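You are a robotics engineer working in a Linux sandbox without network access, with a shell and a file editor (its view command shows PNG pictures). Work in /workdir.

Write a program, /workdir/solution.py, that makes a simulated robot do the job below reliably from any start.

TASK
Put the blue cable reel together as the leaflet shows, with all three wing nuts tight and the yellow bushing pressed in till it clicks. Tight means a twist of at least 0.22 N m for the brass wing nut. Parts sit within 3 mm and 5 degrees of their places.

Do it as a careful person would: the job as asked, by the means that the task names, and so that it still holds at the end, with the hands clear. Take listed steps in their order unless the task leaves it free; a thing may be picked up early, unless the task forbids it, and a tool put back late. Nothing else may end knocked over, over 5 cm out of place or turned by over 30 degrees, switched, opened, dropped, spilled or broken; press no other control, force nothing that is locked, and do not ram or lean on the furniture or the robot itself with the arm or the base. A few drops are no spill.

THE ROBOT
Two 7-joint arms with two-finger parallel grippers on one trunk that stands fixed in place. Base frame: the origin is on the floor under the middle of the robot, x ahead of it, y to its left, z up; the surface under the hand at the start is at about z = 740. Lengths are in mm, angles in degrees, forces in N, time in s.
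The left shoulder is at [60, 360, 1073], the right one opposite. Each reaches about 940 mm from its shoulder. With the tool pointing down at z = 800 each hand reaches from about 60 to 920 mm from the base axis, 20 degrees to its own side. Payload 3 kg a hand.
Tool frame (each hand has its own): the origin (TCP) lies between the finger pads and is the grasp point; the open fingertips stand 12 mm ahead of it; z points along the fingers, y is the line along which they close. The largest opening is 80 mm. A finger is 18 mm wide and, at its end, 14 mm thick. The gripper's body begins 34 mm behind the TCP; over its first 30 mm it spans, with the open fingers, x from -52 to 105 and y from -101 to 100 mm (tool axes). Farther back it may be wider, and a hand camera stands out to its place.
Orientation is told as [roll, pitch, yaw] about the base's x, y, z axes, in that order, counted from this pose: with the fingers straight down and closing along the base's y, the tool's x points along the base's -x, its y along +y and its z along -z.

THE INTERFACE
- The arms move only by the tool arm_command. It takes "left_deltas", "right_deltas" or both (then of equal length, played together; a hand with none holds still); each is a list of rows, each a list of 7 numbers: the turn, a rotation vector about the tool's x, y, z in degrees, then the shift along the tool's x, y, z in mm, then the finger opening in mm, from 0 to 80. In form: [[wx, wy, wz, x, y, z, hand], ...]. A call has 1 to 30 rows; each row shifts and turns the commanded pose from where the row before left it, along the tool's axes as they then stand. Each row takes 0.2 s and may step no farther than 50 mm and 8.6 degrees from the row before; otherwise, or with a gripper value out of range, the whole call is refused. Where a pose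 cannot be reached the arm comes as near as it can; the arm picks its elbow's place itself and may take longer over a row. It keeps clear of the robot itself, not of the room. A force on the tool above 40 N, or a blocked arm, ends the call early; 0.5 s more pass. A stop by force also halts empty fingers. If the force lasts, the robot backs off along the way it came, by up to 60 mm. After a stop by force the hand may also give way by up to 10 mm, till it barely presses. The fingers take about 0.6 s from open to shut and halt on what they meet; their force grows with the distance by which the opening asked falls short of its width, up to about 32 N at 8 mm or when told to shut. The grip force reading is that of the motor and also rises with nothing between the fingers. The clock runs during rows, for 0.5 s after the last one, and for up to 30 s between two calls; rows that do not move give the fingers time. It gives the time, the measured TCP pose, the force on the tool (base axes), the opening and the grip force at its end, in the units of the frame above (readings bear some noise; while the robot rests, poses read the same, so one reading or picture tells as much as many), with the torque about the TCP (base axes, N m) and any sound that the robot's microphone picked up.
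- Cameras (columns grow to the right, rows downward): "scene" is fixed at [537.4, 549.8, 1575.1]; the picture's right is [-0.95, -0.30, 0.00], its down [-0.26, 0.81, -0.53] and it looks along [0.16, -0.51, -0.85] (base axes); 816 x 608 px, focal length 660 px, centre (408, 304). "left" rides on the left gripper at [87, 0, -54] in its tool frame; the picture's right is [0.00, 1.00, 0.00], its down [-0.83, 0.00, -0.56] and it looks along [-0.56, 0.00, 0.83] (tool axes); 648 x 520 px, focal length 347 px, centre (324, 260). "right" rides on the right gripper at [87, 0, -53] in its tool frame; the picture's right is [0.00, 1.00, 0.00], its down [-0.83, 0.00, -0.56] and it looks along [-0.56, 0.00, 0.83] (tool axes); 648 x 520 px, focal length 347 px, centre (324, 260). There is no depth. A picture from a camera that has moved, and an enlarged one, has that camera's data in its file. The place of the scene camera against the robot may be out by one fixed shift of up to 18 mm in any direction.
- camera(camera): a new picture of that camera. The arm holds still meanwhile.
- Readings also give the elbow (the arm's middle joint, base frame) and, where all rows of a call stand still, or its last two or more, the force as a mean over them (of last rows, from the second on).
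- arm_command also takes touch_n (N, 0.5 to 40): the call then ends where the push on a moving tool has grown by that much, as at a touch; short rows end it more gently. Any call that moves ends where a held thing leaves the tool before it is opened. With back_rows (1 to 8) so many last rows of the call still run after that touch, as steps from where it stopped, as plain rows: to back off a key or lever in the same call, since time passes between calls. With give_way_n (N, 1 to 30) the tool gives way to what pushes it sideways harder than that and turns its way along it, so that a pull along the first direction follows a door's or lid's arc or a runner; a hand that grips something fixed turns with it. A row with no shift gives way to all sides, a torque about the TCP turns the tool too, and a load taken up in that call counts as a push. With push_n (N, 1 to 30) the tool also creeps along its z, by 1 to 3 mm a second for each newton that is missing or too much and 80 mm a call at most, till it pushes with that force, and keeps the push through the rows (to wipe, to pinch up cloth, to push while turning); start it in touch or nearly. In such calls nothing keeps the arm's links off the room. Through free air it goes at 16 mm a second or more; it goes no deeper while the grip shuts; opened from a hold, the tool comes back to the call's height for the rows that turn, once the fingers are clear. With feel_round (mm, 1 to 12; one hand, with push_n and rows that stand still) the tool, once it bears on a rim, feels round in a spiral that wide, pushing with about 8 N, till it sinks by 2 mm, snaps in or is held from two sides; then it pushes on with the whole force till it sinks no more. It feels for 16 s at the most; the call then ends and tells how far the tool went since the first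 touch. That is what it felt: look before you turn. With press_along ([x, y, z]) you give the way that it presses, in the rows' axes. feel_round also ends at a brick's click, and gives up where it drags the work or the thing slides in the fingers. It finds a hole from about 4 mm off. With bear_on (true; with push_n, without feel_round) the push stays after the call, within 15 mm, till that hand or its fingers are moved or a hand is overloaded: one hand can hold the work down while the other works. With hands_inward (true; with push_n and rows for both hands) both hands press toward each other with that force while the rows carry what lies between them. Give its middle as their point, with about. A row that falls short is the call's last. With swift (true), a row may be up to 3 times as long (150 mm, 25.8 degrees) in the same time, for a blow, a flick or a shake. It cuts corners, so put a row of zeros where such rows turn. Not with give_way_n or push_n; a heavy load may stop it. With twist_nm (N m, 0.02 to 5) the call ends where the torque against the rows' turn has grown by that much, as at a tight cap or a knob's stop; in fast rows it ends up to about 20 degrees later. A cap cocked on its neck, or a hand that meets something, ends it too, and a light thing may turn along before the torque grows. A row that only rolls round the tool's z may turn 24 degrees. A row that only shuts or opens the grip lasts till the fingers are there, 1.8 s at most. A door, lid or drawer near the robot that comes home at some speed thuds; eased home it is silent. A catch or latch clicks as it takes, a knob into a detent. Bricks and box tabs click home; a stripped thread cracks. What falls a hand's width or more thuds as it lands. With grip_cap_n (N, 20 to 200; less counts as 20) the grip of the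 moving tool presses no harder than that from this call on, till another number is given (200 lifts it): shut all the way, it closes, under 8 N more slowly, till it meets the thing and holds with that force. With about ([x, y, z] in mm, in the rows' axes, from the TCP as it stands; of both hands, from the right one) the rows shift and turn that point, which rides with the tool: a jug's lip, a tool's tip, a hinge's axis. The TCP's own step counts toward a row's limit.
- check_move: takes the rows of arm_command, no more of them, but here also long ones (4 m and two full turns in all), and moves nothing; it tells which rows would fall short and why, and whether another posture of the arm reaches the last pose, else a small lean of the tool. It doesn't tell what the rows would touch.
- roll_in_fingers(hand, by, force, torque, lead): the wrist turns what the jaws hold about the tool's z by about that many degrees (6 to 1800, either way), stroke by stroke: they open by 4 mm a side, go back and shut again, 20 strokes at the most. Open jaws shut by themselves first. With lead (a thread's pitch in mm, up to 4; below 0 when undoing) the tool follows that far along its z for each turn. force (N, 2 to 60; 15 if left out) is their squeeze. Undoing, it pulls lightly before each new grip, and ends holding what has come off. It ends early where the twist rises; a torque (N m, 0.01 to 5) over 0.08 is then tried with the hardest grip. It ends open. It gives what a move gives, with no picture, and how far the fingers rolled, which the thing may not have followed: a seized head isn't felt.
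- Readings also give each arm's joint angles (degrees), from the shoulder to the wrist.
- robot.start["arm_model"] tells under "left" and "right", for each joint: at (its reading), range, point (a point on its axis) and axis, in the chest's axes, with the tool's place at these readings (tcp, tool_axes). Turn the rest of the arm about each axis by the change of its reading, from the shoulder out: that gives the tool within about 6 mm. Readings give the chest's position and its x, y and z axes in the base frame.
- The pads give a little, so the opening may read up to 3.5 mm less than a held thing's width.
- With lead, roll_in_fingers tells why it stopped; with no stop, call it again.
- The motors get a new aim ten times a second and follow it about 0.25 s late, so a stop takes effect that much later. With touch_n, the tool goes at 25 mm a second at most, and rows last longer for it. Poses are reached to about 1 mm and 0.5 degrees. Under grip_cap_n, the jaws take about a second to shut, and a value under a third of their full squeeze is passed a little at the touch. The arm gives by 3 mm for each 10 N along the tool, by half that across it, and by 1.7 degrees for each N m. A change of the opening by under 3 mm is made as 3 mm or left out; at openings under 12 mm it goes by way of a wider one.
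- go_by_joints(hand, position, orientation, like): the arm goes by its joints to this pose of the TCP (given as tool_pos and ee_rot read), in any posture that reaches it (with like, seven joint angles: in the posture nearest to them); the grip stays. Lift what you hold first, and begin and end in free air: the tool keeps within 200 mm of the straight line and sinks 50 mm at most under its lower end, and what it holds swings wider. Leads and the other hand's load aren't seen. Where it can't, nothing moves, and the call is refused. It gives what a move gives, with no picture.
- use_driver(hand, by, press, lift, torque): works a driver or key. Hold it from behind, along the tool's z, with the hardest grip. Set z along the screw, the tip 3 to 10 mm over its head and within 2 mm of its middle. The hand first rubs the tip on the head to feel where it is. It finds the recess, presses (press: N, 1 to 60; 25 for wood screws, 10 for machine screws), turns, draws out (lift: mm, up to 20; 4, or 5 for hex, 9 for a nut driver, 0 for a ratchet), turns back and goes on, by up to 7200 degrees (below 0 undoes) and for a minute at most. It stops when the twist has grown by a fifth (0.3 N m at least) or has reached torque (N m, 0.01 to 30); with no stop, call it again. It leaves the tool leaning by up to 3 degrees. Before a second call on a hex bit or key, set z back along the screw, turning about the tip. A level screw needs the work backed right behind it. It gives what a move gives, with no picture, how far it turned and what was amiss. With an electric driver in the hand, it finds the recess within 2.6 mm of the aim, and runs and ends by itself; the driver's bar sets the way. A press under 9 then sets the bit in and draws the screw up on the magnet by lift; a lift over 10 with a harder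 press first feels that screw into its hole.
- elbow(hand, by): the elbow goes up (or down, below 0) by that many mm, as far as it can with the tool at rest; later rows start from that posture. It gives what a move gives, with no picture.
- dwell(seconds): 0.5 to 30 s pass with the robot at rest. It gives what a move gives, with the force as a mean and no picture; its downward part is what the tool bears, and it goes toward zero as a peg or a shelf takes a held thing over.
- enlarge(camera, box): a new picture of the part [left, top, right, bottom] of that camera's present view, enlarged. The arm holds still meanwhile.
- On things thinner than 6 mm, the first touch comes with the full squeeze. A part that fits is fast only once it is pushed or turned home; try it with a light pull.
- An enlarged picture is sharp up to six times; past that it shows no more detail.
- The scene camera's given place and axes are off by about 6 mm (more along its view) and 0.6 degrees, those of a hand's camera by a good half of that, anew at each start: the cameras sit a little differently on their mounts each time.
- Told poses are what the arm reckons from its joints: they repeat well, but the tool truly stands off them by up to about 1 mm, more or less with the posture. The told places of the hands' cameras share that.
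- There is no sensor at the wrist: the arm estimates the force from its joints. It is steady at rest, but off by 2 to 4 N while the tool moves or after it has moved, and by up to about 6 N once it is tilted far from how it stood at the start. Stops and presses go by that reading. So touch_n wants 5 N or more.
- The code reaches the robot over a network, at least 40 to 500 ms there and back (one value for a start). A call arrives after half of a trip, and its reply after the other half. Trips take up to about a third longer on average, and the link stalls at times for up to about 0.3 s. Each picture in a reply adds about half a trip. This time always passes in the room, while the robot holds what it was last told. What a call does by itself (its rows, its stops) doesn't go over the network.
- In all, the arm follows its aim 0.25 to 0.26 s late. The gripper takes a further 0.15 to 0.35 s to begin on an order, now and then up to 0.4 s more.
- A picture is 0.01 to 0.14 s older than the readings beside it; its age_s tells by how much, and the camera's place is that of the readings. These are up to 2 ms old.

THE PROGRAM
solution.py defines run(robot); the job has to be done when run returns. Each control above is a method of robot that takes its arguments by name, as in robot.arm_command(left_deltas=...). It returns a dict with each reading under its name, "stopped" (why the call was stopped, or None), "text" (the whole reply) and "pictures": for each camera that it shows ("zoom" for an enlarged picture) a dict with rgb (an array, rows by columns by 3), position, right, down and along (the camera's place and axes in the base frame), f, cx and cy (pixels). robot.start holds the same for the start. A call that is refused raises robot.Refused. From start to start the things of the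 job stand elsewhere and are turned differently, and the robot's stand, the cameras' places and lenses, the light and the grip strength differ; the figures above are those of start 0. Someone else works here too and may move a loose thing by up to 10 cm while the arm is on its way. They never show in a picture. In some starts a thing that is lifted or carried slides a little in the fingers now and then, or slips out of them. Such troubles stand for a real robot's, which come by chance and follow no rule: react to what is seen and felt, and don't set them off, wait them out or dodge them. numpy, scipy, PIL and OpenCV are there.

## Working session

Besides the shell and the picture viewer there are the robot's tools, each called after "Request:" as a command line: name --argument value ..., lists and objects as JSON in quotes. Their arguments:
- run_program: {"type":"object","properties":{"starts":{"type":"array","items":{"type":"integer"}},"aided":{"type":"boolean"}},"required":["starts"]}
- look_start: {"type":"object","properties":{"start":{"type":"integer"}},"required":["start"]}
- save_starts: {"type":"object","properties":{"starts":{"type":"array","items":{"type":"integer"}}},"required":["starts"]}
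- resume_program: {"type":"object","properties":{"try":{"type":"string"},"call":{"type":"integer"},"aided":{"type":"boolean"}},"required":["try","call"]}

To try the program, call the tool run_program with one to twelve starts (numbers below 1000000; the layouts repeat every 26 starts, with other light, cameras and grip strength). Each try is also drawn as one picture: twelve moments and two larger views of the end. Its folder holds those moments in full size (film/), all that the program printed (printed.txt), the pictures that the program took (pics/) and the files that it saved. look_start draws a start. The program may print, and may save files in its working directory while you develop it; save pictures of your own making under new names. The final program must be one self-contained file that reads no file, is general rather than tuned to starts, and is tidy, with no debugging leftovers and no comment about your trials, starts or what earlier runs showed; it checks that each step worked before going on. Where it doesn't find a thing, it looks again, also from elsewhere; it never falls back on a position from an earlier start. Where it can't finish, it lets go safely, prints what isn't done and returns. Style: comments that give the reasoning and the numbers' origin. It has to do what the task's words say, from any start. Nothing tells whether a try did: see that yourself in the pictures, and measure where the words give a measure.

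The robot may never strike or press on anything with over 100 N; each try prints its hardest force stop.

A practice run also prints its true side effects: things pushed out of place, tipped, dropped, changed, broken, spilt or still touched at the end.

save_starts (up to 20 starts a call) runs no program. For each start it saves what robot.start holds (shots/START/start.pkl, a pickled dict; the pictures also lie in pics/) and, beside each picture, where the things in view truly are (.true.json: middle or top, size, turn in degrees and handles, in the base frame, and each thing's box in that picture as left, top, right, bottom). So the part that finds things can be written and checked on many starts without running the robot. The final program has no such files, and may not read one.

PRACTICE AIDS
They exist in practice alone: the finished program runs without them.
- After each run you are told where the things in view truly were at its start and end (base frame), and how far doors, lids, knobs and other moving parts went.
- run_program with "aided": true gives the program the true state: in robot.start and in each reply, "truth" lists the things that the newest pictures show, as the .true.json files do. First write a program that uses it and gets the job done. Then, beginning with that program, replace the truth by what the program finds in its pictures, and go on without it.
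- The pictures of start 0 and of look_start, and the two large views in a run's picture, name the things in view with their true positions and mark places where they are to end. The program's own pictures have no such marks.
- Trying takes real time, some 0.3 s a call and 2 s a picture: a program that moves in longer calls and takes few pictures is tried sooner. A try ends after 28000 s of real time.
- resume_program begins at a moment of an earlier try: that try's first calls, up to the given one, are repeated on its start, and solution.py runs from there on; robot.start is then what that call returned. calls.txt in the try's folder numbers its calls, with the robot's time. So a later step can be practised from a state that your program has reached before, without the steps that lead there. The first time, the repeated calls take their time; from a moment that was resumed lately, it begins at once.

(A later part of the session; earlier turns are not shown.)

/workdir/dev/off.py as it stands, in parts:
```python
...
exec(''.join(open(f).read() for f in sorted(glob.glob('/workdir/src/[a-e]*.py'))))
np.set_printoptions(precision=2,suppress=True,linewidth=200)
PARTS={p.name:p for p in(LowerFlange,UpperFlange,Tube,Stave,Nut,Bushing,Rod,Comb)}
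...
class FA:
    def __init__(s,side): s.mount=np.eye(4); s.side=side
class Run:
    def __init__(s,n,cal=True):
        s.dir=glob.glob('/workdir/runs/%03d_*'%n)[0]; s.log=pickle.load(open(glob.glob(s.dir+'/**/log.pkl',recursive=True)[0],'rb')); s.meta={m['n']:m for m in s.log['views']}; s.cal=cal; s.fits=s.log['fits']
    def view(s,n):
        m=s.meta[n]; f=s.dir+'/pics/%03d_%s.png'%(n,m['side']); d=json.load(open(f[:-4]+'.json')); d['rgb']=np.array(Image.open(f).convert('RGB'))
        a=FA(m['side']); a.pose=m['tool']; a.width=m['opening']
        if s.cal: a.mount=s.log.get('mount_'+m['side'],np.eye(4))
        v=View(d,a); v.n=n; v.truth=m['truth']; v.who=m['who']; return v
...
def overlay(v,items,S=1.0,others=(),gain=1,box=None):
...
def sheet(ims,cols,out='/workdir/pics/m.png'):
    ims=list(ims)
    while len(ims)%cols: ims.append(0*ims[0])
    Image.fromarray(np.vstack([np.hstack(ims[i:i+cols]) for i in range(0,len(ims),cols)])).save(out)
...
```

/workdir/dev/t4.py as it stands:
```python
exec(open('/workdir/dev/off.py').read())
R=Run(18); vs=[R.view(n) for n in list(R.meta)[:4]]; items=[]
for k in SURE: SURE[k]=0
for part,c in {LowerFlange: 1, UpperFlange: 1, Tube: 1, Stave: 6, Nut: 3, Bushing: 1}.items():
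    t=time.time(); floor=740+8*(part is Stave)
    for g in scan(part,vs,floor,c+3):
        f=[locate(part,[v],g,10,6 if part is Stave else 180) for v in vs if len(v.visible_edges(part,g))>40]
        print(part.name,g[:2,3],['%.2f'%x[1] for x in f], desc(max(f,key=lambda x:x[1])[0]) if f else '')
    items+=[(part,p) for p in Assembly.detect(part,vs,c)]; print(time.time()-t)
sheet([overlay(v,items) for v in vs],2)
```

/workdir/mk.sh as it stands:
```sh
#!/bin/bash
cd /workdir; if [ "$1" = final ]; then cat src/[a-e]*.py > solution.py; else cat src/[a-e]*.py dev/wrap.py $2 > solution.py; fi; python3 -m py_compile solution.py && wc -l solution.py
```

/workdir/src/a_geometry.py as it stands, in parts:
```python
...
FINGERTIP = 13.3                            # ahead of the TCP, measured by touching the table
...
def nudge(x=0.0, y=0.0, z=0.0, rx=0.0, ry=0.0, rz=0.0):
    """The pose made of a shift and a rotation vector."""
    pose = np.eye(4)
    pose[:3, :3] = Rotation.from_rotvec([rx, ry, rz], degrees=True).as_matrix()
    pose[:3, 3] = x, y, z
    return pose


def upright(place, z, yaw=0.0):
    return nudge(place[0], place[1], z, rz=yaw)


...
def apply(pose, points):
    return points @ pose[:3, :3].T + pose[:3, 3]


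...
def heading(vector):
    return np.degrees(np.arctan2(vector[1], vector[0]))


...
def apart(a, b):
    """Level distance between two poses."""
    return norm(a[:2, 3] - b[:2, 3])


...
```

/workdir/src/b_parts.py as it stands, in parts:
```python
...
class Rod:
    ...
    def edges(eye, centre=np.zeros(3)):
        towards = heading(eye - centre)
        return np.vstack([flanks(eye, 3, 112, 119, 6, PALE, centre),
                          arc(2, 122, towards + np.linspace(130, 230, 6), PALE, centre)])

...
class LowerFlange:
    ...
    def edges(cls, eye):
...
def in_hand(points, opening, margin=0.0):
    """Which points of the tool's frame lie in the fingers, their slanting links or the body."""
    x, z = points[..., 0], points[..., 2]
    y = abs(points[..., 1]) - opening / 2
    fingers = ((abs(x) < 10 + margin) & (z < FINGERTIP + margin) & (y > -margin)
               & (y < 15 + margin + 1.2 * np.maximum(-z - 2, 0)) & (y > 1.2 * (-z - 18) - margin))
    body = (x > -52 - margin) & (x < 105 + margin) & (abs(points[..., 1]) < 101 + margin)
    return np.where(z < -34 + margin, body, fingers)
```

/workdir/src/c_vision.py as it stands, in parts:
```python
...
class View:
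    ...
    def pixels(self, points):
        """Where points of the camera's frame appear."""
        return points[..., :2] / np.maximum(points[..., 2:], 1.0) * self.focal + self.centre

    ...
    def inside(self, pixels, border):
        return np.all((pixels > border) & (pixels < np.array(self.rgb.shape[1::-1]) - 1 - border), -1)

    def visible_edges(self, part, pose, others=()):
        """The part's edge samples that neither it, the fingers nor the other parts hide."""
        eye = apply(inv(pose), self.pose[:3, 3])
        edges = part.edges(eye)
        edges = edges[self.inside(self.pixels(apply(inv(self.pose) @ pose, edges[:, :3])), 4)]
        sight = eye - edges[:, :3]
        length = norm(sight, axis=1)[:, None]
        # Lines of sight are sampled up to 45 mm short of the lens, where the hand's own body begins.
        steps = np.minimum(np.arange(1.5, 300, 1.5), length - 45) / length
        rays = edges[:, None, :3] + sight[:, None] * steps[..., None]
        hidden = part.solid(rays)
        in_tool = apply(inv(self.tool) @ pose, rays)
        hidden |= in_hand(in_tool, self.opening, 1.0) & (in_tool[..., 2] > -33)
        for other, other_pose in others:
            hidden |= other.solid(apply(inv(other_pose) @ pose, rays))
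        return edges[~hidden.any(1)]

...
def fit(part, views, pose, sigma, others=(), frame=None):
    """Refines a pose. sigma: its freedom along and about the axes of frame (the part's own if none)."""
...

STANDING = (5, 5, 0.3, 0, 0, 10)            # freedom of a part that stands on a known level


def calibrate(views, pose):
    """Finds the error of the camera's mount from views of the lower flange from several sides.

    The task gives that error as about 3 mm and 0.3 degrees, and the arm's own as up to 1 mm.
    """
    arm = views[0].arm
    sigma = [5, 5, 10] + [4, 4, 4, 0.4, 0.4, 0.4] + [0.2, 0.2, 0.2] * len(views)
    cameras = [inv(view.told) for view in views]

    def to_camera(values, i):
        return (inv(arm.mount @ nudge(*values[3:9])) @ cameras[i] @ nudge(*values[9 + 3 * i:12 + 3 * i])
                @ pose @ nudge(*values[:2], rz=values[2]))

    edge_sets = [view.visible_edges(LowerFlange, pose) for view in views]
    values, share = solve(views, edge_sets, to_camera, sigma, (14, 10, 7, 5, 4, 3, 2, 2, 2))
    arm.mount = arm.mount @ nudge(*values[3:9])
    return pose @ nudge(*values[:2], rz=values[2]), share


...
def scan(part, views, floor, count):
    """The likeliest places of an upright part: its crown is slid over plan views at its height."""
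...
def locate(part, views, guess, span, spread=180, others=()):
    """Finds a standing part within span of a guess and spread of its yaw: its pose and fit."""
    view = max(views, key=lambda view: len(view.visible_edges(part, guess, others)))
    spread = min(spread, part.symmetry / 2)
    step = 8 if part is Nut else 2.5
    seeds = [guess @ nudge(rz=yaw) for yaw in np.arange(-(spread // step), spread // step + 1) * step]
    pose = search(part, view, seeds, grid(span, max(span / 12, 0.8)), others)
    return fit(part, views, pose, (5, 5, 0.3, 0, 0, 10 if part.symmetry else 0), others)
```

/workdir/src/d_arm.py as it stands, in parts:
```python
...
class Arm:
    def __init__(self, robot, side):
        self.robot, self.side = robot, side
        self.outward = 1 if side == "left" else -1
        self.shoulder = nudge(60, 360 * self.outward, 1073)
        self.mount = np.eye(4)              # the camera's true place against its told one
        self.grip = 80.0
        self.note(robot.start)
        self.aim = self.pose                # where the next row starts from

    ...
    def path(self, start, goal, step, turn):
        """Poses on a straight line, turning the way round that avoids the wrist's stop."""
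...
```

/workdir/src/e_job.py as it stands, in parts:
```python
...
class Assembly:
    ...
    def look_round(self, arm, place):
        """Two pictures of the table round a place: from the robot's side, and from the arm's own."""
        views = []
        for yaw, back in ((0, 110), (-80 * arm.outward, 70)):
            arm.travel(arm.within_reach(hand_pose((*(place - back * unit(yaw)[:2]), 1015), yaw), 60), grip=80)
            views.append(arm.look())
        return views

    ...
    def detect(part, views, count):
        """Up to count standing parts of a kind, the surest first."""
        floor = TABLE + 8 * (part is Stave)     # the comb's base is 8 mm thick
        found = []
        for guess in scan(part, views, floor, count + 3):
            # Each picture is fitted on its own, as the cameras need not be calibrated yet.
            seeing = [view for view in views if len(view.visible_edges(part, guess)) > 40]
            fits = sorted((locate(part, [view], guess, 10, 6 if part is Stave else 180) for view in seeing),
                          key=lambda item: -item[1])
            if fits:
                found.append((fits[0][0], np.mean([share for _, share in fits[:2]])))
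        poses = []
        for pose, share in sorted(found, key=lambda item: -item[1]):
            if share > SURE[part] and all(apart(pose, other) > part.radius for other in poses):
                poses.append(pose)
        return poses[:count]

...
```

View /workdir/pics/m.png

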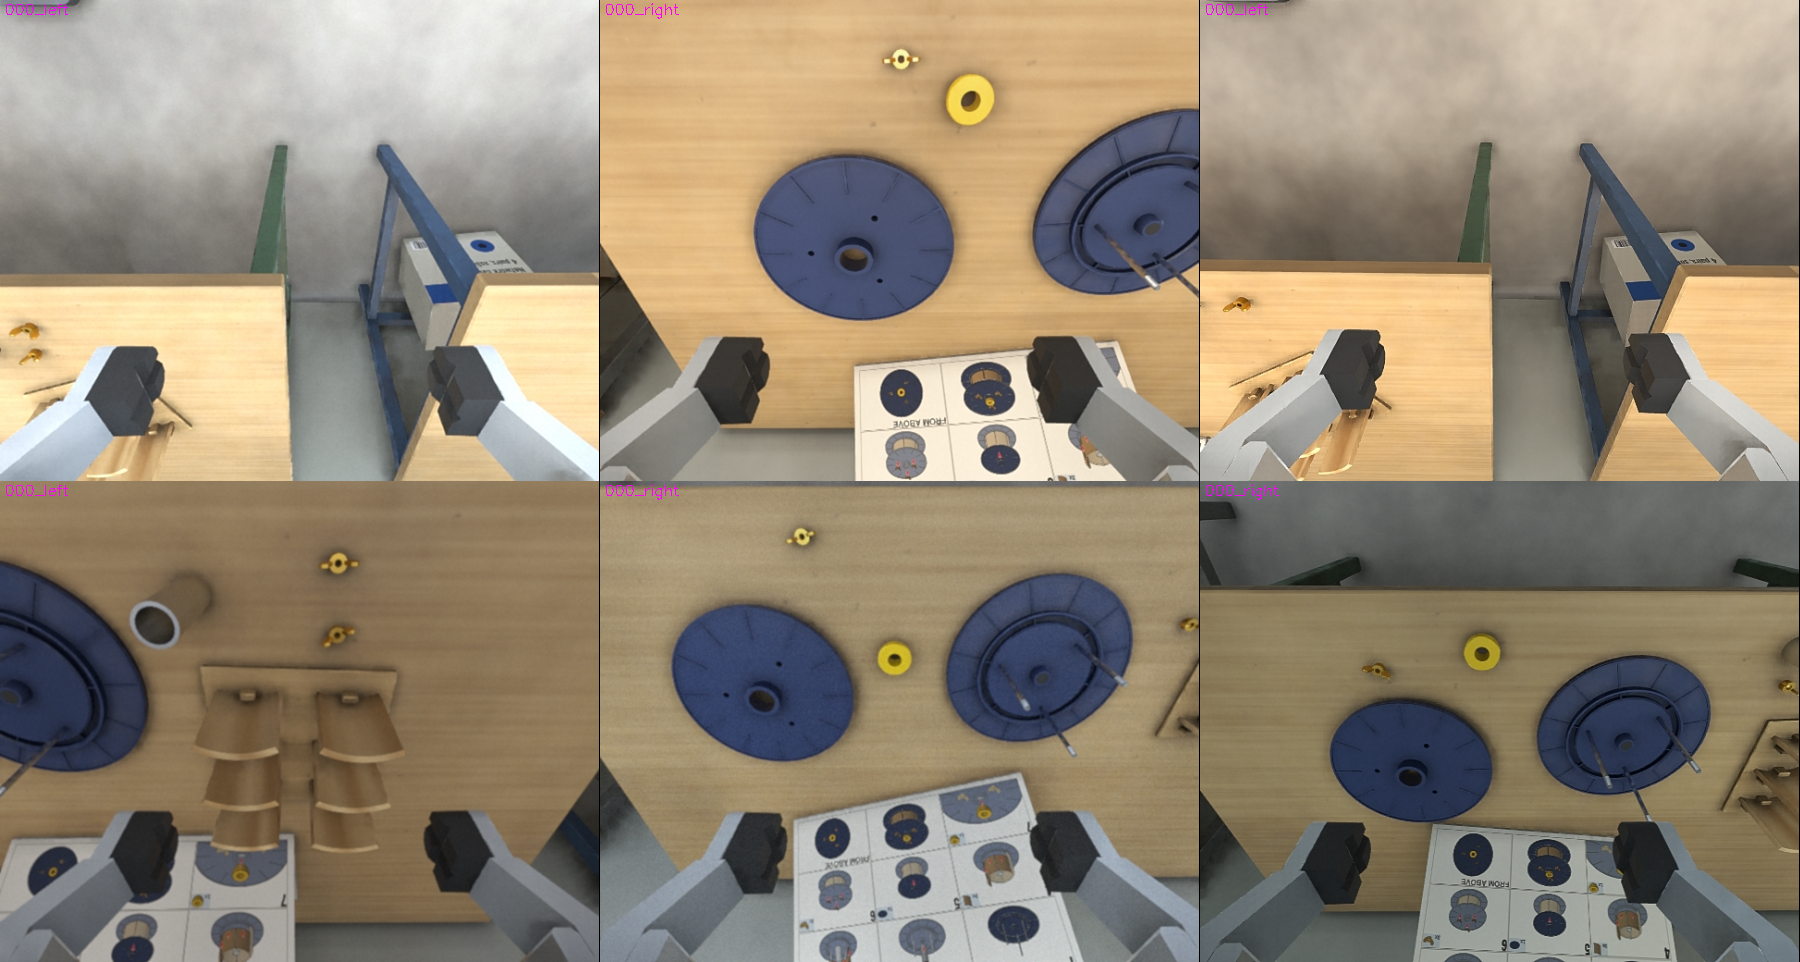

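```bash
cd /workdir && python3 - <<'EOF'
s=open('dev/off.py').read()
s=s.replace("m=s.meta[n]; f=s.dir+'/pics/%03d_%s.png'%(n,m['side']);","m=s.meta[n]; f=s.files[list(s.meta).index(n)];")
s=s.replace("s.cal=cal;","s.cal=cal; s.files=sorted((f for f in glob.glob(s.dir+'/pics/*.png') if not os.path.basename(f).startswith('000') and 'scene' not in f),key=lambda f:int(os.path.basename(f).split('_')[0]));")
s=s.replace("np.set_printoptions(precision=2","if os.path.exists('/workdir/pics/m.png'): os.remove('/workdir/pics/m.png')\nnp.set_printoptions(precision=2")
open('dev/off.py','w').write(s)
EOF
python3 dev/t4.py
```

```text
lower flange [765.  13.] ['0.54', '0.56', '0.72', '0.85'] xyz [766.65   6.02 739.92] yaw 20.2 tilt 0.0
lower flange [ 830. -284.] ['0.14', '0.13', '0.32'] xyz [ 834.55 -302.28  740.12] yaw -35.0 tilt 0.0
lower flange [784. 287.] ['0.19', '0.17', '0.20'] xyz [774.25 283.89 739.98] yaw -20.1 tilt 0.0
lower flange [758. 359.] ['0.29', '0.14', '0.20'] xyz [749.56 369.08 740.  ] yaw -47.5 tilt 0.0
25.660969257354736
upper flange [763.  11.] ['0.53', '0.48', '0.38', '0.44'] xyz [761.15   8.75 739.94] yaw 7.8 tilt 0.0
upper flange [ 832. -283.] ['0.61', '0.45', '0.88'] xyz [ 829.09 -282.1   739.93] yaw 35.2 tilt 0.0
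upper flange [678. 312.] ['0.34', '0.20', '0.15'] xyz [683.26 320.35 740.01] yaw 31.2 tilt 0.0
upper flange [776. 278.] ['0.34', '0.20', '0.18'] xyz [774.51 273.59 739.99] yaw -31.9 tilt 0.0
17.254851818084717
axle tube [623. 215.] ['0.48', '0.92', '0.92'] xyz [621.93 218.62 739.93] yaw -0.0 tilt 0.0
axle tube [615. 237.] ['0.74', '0.22', '0.22'] xyz [615.43 233.85 740.02] yaw -0.0 tilt 0.0
axle tube [911. -75.] ['0.36', '0.27', '0.27', '0.18'] xyz [912.98 -73.91 740.01] yaw -0.0 tilt 0.0
axle tube [ 768. -273.] ['0.39', '0.10', '0.08'] xyz [ 768.59 -272.63  740.02] yaw 0.0 tilt 0.0
1.189645528793335
stave [733. 250.] ['0.86', '0.85', '0.88'] xyz [735.05 243.93 747.97] yaw 16.8 tilt 0.0
stave [764. 364.] ['0.65', '0.71', '0.89'] xyz [764.97 360.45 747.94] yaw 16.8 tilt 0.0
stave [704. 346.] ['0.92', '0.95', '0.80'] xyz [704.13 347.07 747.93] yaw 16.3 tilt 0.0
stave [854. 283.] ['0.76', '0.74', '0.81'] xyz [854.46 280.24 747.92] yaw 17.3 tilt 0.0
stave [794. 265.] ['0.79', '0.81', '0.94'] xyz [794.82 262.2  747.96] yaw 17.3 tilt 0.0
stave [824. 380.] ['0.70', '0.91'] xyz [824.73 378.72 747.92] yaw 16.8 tilt 0.0
stave [866. 148.] ['0.48', '0.57', '0.42', '0.21'] xyz [860.43 140.23 747.99] yaw -170.2 tilt 0.0
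stave [925.   3.] ['0.37', '0.43', '0.31', '0.39'] xyz [922.46   5.69 747.97] yaw 4.2 tilt 0.0
stave [869. 178.] ['0.62', '0.30', '0.35'] xyz [860.39 179.72 748.01] yaw 3.3 tilt 0.0
13.881077527999878
wing nut [ 647. -348.] ['0.79', '0.79', '0.77'] xyz [ 646.27 -347.17  739.99] yaw 72.2 tilt 0.0
wing nut [580. 246.] ['0.68', '0.64', '0.54'] xyz [571.94 258.51 740.02] yaw 88.6 tilt 0.0
wing nut [569. 370.] ['0.43', '0.79', '0.69'] xyz [569.49 374.45 739.99] yaw 74.4 tilt 0.0
wing nut [699.   7.] ['0.32', '0.44', '0.34', '0.40'] xyz [699.41   9.9  740.01] yaw -56.1 tilt 0.0
wing nut [ 639. -255.] ['0.36', '0.27', '0.54'] xyz [ 638.87 -270.29  740.04] yaw -73.3 tilt 0.0
wing nut [840. -18.] ['0.37', '0.33', '0.31', '0.59'] xyz [838.3  -16.53 739.99] yaw 89.7 tilt 0.0
8.951037883758545
bushing [ 651. -250.] ['0.94', '0.94', '0.82'] xyz [ 651.66 -250.22  740.02] yaw -0.0 tilt 0.0
bushing [ 654. -224.] ['0.26', '0.16', '0.39'] xyz [ 648.16 -223.    740.  ] yaw -0.0 tilt 0.0
bushing [565. 357.] ['0.33', '0.35', '0.27'] xyz [565.23 353.85 740.  ] yaw -0.0 tilt 0.0
bushing [770.  88.] ['0.26', '0.24', '0.19', '0.30'] xyz [769.12  90.47 740.  ] yaw -0.0 tilt 0.0
1.115358591079712
```

View /workdir/pics/m.png

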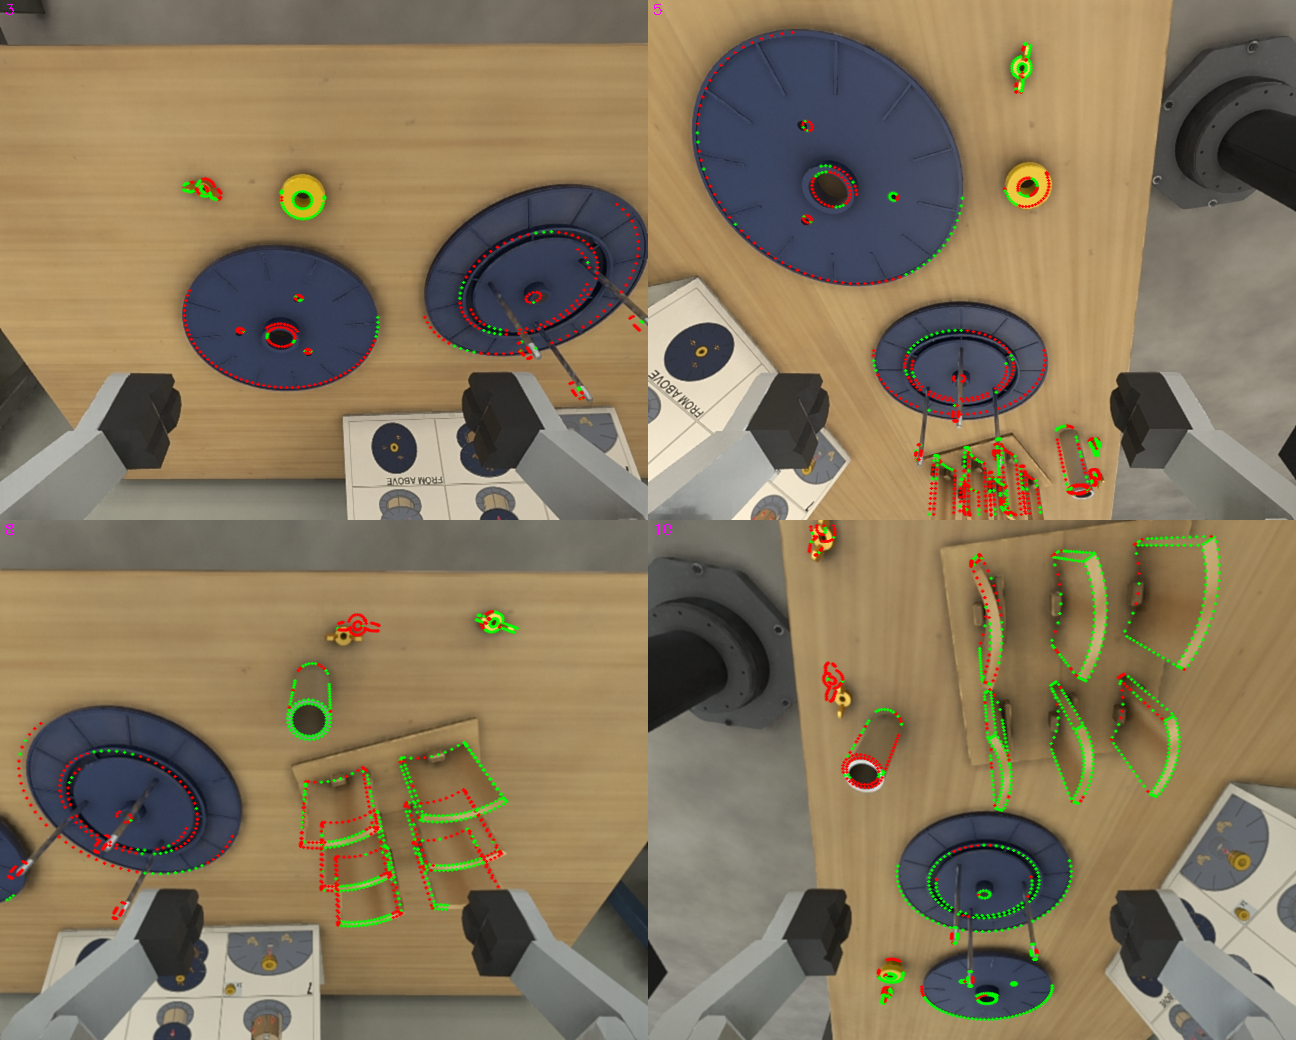

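```bash
cd /workdir && python3 - <<'EOF'
s=open('src/e_job.py').read()
old=s[s.index("            # Each picture is fitted on its own"):s.index("        poses = []\n        for pose, share in sorted(found")]
new='''            # Each picture is fitted on its own, as the cameras need not be calibrated yet. From
            # afar a model is too small to tell anything.
            near = sorted((view for view in views if apart(view.pose, guess) < 300 + part.radius * 1.5
                           and len(view.visible_edges(part, guess)) > 40), key=lambda view: apart(view.pose, guess))
            fits = [locate(part, [view], guess, 10, 6 if part is Stave else 180) for view in near[:3]]
            if fits:
                fits.sort(key=lambda item: -item[1])
                found.append((fits[0][0], np.mean([share for _, share in fits[:2]])))
'''
s=s.replace(old,new)
s=s.replace("for yaw, back in ((0, 110), (-80 * arm.outward, 70)):","for yaw, back in ((0, 110), (-80 * arm.outward, 130)):")
s=s.replace("scan(part, views, floor, count + 3)","scan(part, views, floor, count + (1 if part.radius > 100 else 3))")
open('src/e_job.py','w').write(s)
s=open('src/c_vision.py').read()
s=s.replace("np.minimum(np.arange(1.5, 300, 1.5), length - 45)","np.minimum(np.r_[1.5:12:1.5, 12:length.max():4], length - 45)")
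s=s.replace('''        edges = edges[self.inside(self.pixels(apply(inv(self.pose) @ pose, edges[:, :3])), 4)]
''','''        edges = edges[self.inside(self.pixels(apply(inv(self.pose) @ pose, edges[:, :3])), 4)]
        if not len(edges):
            return edges
''')
s=s.replace("    step = 8 if part is Nut else 2.5\n","    step = 8 if part is Nut else 3\n")
open('src/c_vision.py','w').write(s)
s=open('src/b_parts.py').read()
s=s.replace('''    fingers = ((abs(x) < 10 + margin) & (z < FINGERTIP + margin) & (y > -margin)
               & (y < 15 + margin + 1.2 * np.maximum(-z - 2, 0)) & (y > 1.2 * (-z - 18) - margin))''','''    fingers = ((abs(x) < 9 + margin) & (z < FINGERTIP + margin) & (y > -margin)
               & (y < 14 + margin + np.maximum(-z - 2, 0)) & (y > -z - 18 - margin))''')
open('src/b_parts.py','w').write(s)
EOF
./mk.sh
```

```text
1242 solution.py
```

Request:
run_program --starts '[0]' --aided true

```text
start 0: the program ran to its end; ended at 74 s after 29 calls; force stops 0; side effects: none; picture: runs/019_start0/film.png
truly, at the start (base frame, mm): lower reel flange middle [765.0, 8.0, 801.0], turned -101.0 degrees; barrel stave middle [698.0, 344.0, 795.0], turned -73.0 degrees; barrel stave middle [759.0, 362.0, 795.0], turned -73.0 degrees; barrel stave middle [819.0, 381.0, 795.0], turned -73.0 degrees; barrel stave middle [729.0, 244.0, 795.0], turned -73.0 degrees; barrel stave middle [789.0, 263.0, 795.0], turned -73.0 degrees; barrel stave middle [849.0, 281.0, 795.0], turned -73.0 degrees; axle tube middle [620.0, 215.0, 785.0], turned -95.0 degrees; upper reel flange middle [829.0, -282.0, 755.0], turned -84.0 degrees; axle bushing middle [652.0, -250.0, 751.0], turned -75.0 degrees; brass wing nut middle [578.0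, 243.0, 749.0], turned -91.0 degrees; brass wing nut middle [566.0, 371.0, 749.0], turned -105.0 degrees; brass wing nut middle [648.0, -346.0, 749.0], turned -108.0 degrees; stave comb middle [775.0, 313.0, 752.0], turned -73.0 degrees
truly, at the end (base frame, mm): lower reel flange middle [765.0, 8.0, 801.0], turned -101.0 degrees; barrel stave middle [698.0, 344.0, 795.0], turned -73.0 degrees; barrel stave middle [759.0, 362.0, 795.0], turned -73.0 degrees; barrel stave middle [819.0, 381.0, 795.0], turned -73.0 degrees; barrel stave middle [729.0, 244.0, 795.0], turned -73.0 degrees; barrel stave middle [789.0, 263.0, 795.0], turned -73.0 degrees; barrel stave middle [849.0, 281.0, 795.0], turned -73.0 degrees; axle tube middle [620.0, 215.0, 785.0], turned -95.0 degrees; upper reel flange middle [829.0, -282.0, 755.0], turned -84.0 degrees; axle bushing middle [652.0, -250.0, 751.0], turned -75.0 degrees; brass wing nut middle [578.0, 243.0, 749.0], turned -91.0 degrees; brass wing nut middle [566.0, 371.0, 749.0], turned -105.0 degrees; brass wing nut middle [648.0, -346.0, 749.0], turned -108.0 degrees; stave comb middle [775.0, 313.0, 752.0], turned -73.0 degrees
7 -6 t38 
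15 l look_round<survey [ 669.9  120.  1014.9] y0.3 l0.3 f [ 1.5 -0.2 -0.6] m0.00 w 80.1 q7 23 t41 
17 l look_round<survey [ 757.4  248.3 1015.3] y-79.9 l0.4 f [ 0.3 -0.5 -0.2] m-0.22 w 80.1 q7 -67 t45 
    fit locate<detect upper flange [16] 0.34 [759.   11.7 740. ] y29.8 t0.0 ERR [-70.  293.7   0.5] y-6.2 truetilt 0 
    fit locate<detect upper flange [11] 0.61 [761.3   8.2 739.8] y11.2 t0.0 ERR [-67.7 290.2   0.3] y-24.8 truetilt 0 
    fit locate<detect upper flange [18] 0.49 [770.4  17.5 740. ] y-29.1 t0.0 ERR [-58.6 299.5   0.5] y54.9 truetilt 0 
    fit locate<detect upper flange [13] 0.45 [ 830.3 -283.5  740.1] y36.5 t0.0 ERR [ 1.3 -1.5  0.6] y0.5 truetilt 0 
    fit locate<detect upper flange [5] 0.49 [ 832.2 -280.6  740.1] y36.4 t0.0 ERR [3.2 1.4 0.6] y0.4 truetilt 0 
    fit locate<detect upper flange [11] 0.52 [ 832.2 -286.6  740.1] y36.7 t0.0 ERR [ 3.2 -4.6  0.6] y0.7 truetilt 0 
19 l park<arm_for [479.8 399.3 999.8] y0.3 l0.2 f [ 0.7 -0.7  0.5] m-0.12 w 80.1 q7 -5 t52 
20 r look_round<survey [ 610.2 -349.6 1015. ] y0.1 l0.1 f [ 0.4 -0.6  0. ] m0.00 w 80.1 q7 1 t54 
22 r look_round<survey [ 697.3 -478.1 1015.3] y80.3 l0.2 f [-0.9  1.1  0. ] m0.15 w 80.1 q7 -89 t57 
24 l look_round<survey [ 611.   349.7 1015.2] y0.2 l0.2 f [-0.1 -0.3 -0.2] m0.01 w 80.1 q7 1 t59 
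26 l look_round<survey [ 696.8  477.9 1015.7] y-80.3 l0.1 f [ 1.1 -2.1  0.3] m-0.13 w 80.1 q7 -88 t63 
    fit locate<detect upper flange [16] 0.34 [759.   11.7 740. ] y29.8 t0.0 ERR [-70.  293.7   0.5] y-6.2 truetilt 0 
    fit locate<detect upper flange [11] 0.61 [761.3   8.2 739.8] y11.2 t0.0 ERR [-67.7 290.2   0.3] y-24.8 truetilt 0 
    fit locate<detect upper flange [18] 0.49 [770.4  17.5 740. ] y-29.1 t0.0 ERR [-58.6 299.5   0.5] y54.9 truetilt 0 
    fit locate<detect upper flange [13] 0.45 [ 830.3 -283.5  740.1] y36.5 t0.0 ERR [ 1.3 -1.5  0.6] y0.5 truetilt 0 
    fit locate<detect upper flange [5] 0.49 [ 832.2 -280.6  740.1] y36.4 t0.0 ERR [3.2 1.4 0.6] y0.4 truetilt 0 
    fit locate<detect upper flange [11] 0.53 [ 832.2 -286.6  740.1] y36.6 t0.0 ERR [ 3.2 -4.6  0.6] y0.6 truetilt 0 
Stopped: could not find every upper flange. Not done: finding the parts, drawing the lower flange near, checking the cameras, axle tube, drawing the lower flange near, staves, upper flange, wing nuts, bushing.
28 l park<run [479.9 400.7 999.8] y-0.1 l0.2 f [ 0.9 -1.1  0.1] m-0.08 w 80.1 q7 -8 t70 
29 r park<run [ 480.5 -400.  1000.2] y-0.2 l0.1 f [ 0.8 -1.  -0.1] m0.07 w 80.1 q7 -7 t73
```

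```bash
cd /workdir && python3 - <<'EOF'
s=open('src/c_vision.py').read()
s=s.replace('''STANDING = (5, 5, 0.3, 0, 0, 10)            # freedom of a part that stands on a known level


''','')
s=s.replace('''    arm.mount = arm.mount @ nudge(*values[3:9])
    return''','''    arm.mount, arm.doubt = arm.mount @ nudge(*values[3:9]), 0.3
    return''')
s=s.replace('''    return fit(part, views, pose, (5, 5, 0.3, 0, 0, 10 if part.symmetry else 0), others)
''','''    doubt = view.arm.doubt
    pose, share = fit(part, views, pose, (5, 5, doubt, doubt / 10, doubt / 10, 10 if part.symmetry else 0), others)
    return upright(pose[:3, 3], guess[2, 3], heading(pose[:3, 0])), share
''')
open('src/c_vision.py','w').write(s)
s=open('src/d_arm.py').read()
s=s.replace('''        self.grip = 80.0
''','''        self.doubt = 4.0                    # how far that may be out, until it is calibrated
        self.grip = 80.0
''')
open('src/d_arm.py','w').write(s)
s=open('dev/off.py').read()
s=s.replace("s.side=side","s.side=side; s.doubt=4").replace("        if s.cal: a.mount=s.log.get('mount_'+m['side'],np.eye(4))","        if s.cal and 'mount_'+m['side'] in s.log: a.mount=s.log['mount_'+m['side']]; a.doubt=.3")
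open('dev/off.py','w').write(s)
EOF
cat > dev/t4.py <<'EOF'
exec(open('/workdir/dev/off.py').read())
R=Run(int(sys.argv[1]),cal=False); vs=[R.view(n) for n in list(R.meta)[:4]]; items=[]
_l=locate
def locate(*a):
    r=_l(*a); print('%.2f'%r[1],end=' '); return r
for part,c in {LowerFlange: 1, UpperFlange: 1, Tube: 1, Stave: 6, Nut: 3, Bushing: 1}.items():
    t=time.time(); f=Assembly.detect(part,vs,c); items+=[(part,p) for p in f]; print(part.name,len(f),'%.1fs'%(time.time()-t))
sheet([overlay(v,items) for v in vs],2)
EOF
python3 dev/t4.py 19; ./mk.sh
```

```text
0.88 0.86 0.88 0.18 0.17 lower flange 1 4.2s
0.35 0.53 0.50 1.00 1.00 upper flange 1 2.7s
0.90 0.96 0.20 0.30 0.19 axle tube 1 0.5s
0.96 0.97 0.96 0.74 0.88 0.87 0.90 0.70 0.93 0.73 0.94 0.66 0.41 0.64 0.56 0.44 0.63 stave 6 6.2s
0.76 0.84 0.60 0.77 0.63 0.78 0.38 0.38 0.33 0.34 wing nut 3 2.2s
0.91 0.98 0.17 0.33 0.28 0.16 0.21 0.17 bushing 1 0.5s
1242 solution.py
```

Request:
run_program --starts '[0]' --aided true

```text
start 0: the program ran to its end; ended at 324 s after 193 calls; force stops 0; side effects: rl stave2 is still touched; picture: runs/020_start0/film.png
truly, at the start (base frame, mm): lower reel flange middle [765.0, 8.0, 801.0], turned -101.0 degrees; barrel stave middle [698.0, 344.0, 795.0], turned -73.0 degrees; barrel stave middle [759.0, 362.0, 795.0], turned -73.0 degrees; barrel stave middle [819.0, 381.0, 795.0], turned -73.0 degrees; barrel stave middle [729.0, 244.0, 795.0], turned -73.0 degrees; barrel stave middle [789.0, 263.0, 795.0], turned -73.0 degrees; barrel stave middle [849.0, 281.0, 795.0], turned -73.0 degrees; axle tube middle [620.0, 215.0, 785.0], turned -95.0 degrees; upper reel flange middle [829.0, -282.0, 755.0], turned -84.0 degrees; axle bushing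 middle [652.0, -250.0, 751.0], turned -75.0 degrees; brass wing nut middle [578.0, 243.0, 749.0], turned -91.0 degrees; brass wing nut middle [566.0, 371.0, 749.0], turned -105.0 degrees; brass wing nut middle [648.0, -346.0, 749.0], turned -108.0 degrees; stave comb middle [775.0, 313.0, 752.0], turned -73.0 degrees
truly, at the end (base frame, mm): lower reel flange middle [697.0, 35.0, 801.0], turned -99.0 degrees; barrel stave middle [764.0, 23.0, 795.0], turned -100.0 degrees; barrel stave middle [721.0, -28.0, 795.0], turned -160.0 degrees; barrel stave middle [483.0, 397.0, 955.0], turned -4.0 degrees; barrel stave middle [740.0, 87.0, 795.0], turned -39.0 degrees; barrel stave middle [674.0, 98.0, 795.0], turned 20.0 degrees; barrel stave middle [849.0, 281.0, 795.0], turned -73.0 degrees; axle tube middle [698.0, 35.0, 802.0], turned -104.0 degrees; upper reel flange middle [829.0, -282.0, 755.0], turned -84.0 degrees; axle bushing middle [652.0, -250.0, 751.0], turned -75.0 degrees; brass wing nut middle [578.0, 243.0, 749.0], turned -91.0 degrees; brass wing nut middle [566.0, 371.0, 749.0], turned -105.0 degrees; brass wing nut middle [648.0, -346.0, 749.0], turned -108.0 degrees; stave comb middle [775.0, 313.0, 752.0], turned -73.0 degrees
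-0.05 w 7.3 q7 -171 t291 
    fit see_held<aim_at stave [180] 0.89 [650.7 -19.7 877.1] y-129.6 t0.5 ERR [-1.2  0.1 -0.4] y0.4 truetilt 0 inhand [-0.2  0.1 92.8] [ 0.2  0.2 -0.3]
    fit see_held<aim_at stave [180] 0.89 [650.7 -19.7 877.1] y-129.6 t0.5 ERR [-1.2  0.1 -0.4] y0.4 truetilt 0 inhand [-0.2  0.1 92.8] [ 0.2  0.2 -0.3]
    fit locate<see_reel lower flange [180] 0.82 [697.5  34.8 740.2] y20.3 t0.0 ERR [ 0.5 -0.3  0.2] y-0.7 truetilt 0 
181 l aim_at<put_in [652.5 -20.3 862.3] y140.1 l0.2 f [ 0.8 -1.6  0.6] m0.08 w 7.3 q7 -169 t294 
    fit see_held<aim_at stave [182] 0.71 [652.4 -20.7 768.7] y-129.5 t0.7 ERR [-0.6 -0.4 -1.8] y0.5 truetilt 0 inhand [ 0.5  0.2 93.6] [-0.   0.7 -0.1]
    fit see_held<aim_at stave [182] 0.70 [652.1 -20.5 768.4] y-129.4 t0.6 ERR [-0.8 -0.2 -2.1] y0.6 truetilt 0 inhand [ 0.1  0.3 93.9] [-0.1  0.6 -0.2]
    fit locate<see_reel lower flange [182] 0.42 [698.8  33.6 740.1] y26.4 t0.0 ERR [ 1.7 -1.4  0.1] y5.4 truetilt 0 
183 l look_at_reel<aim_at [652.1 -19.9 974.9] y140.2 l0.3 f [ 1.4 -1.5 -0.4] m-0.09 w 7.3 q7 -172 t296 
184 l look_at_reel<aim_at [658.6  34.3 974.6] y-0.4 l0.1 f [ 1.3 -2.3 -0.9] m-0.11 w 7.3 q7 29 t302 
    fit locate<see_reel lower flange [185] 0.72 [696.9  35.  740. ] y20.0 t0.0 ERR [-0.1 -0.  -0. ] y-1.0 truetilt 0 
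186 l aim_at<put_in [651.9 -20.6 974.3] y139.6 l0.8 f [ 0.1 -1.2 -0.9] m-0.09 w 7.3 q7 -173 t309 
187 l aim_at<put_in [652.3 -20.9 862.9] y139.7 l0.7 f [ 0.7 -1.   0.6] m-0.12 w 7.3 q7 -170 t311 
    fit see_held<aim_at stave [188] 0.86 [649.2 -19.2 768.7] y-132.9 t1.1 ERR [-1.6  0.5 -0.8] y1.1 truetilt 1 inhand [-2.3  0.3 94.2] [-0.2  0.9  3.1]
    fit see_held<aim_at stave [188] 0.89 [648.9 -19.  767.4] y-132.4 t2.0 ERR [-2.6  1.1 -2.2] y1.6 truetilt 1 inhand [-2.7  0.4 95.6] [-0.  -0.2  2.6]
    fit locate<see_reel lower flange [188] 0.40 [696.4  33.4 740. ] y22.2 t0.0 ERR [-0.6 -1.6  0. ] y1.2 truetilt 0 
189 l look_at_reel<aim_at [652.  -20.7 975.7] y139.7 l0.8 f [ 1.3 -0.8 -1.1] m-0.15 w 7.3 q7 -173 t312 
190 l look_at_reel<aim_at [657.3  34.9 975.5] y-0.5 l0.2 f [ 0.8 -1.5 -0.5] m-0.17 w 7.3 q7 29 t319 
    fit locate<see_reel lower flange [191] 0.77 [697.   35.2 740.1] y20.2 t0.0 ERR [-0.   0.2  0.1] y-0.8 truetilt 0 
Stopped: lost sight of the reel. Not done: staves, upper flange, wing nuts, bushing.
192 l park<run [ 480.8  400.5 1000.2] y-0.1 l0.1 f [ 0.6 -1.9 -0.6] m-0.08 w 7.3 q7 -2 t323 
193 r park<run [ 480.6 -399.9  999.9] y0.0 l0.1 f [-0.3  0.8 -0.3] m-0.06 w 80.1 q7 -8 t324
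```

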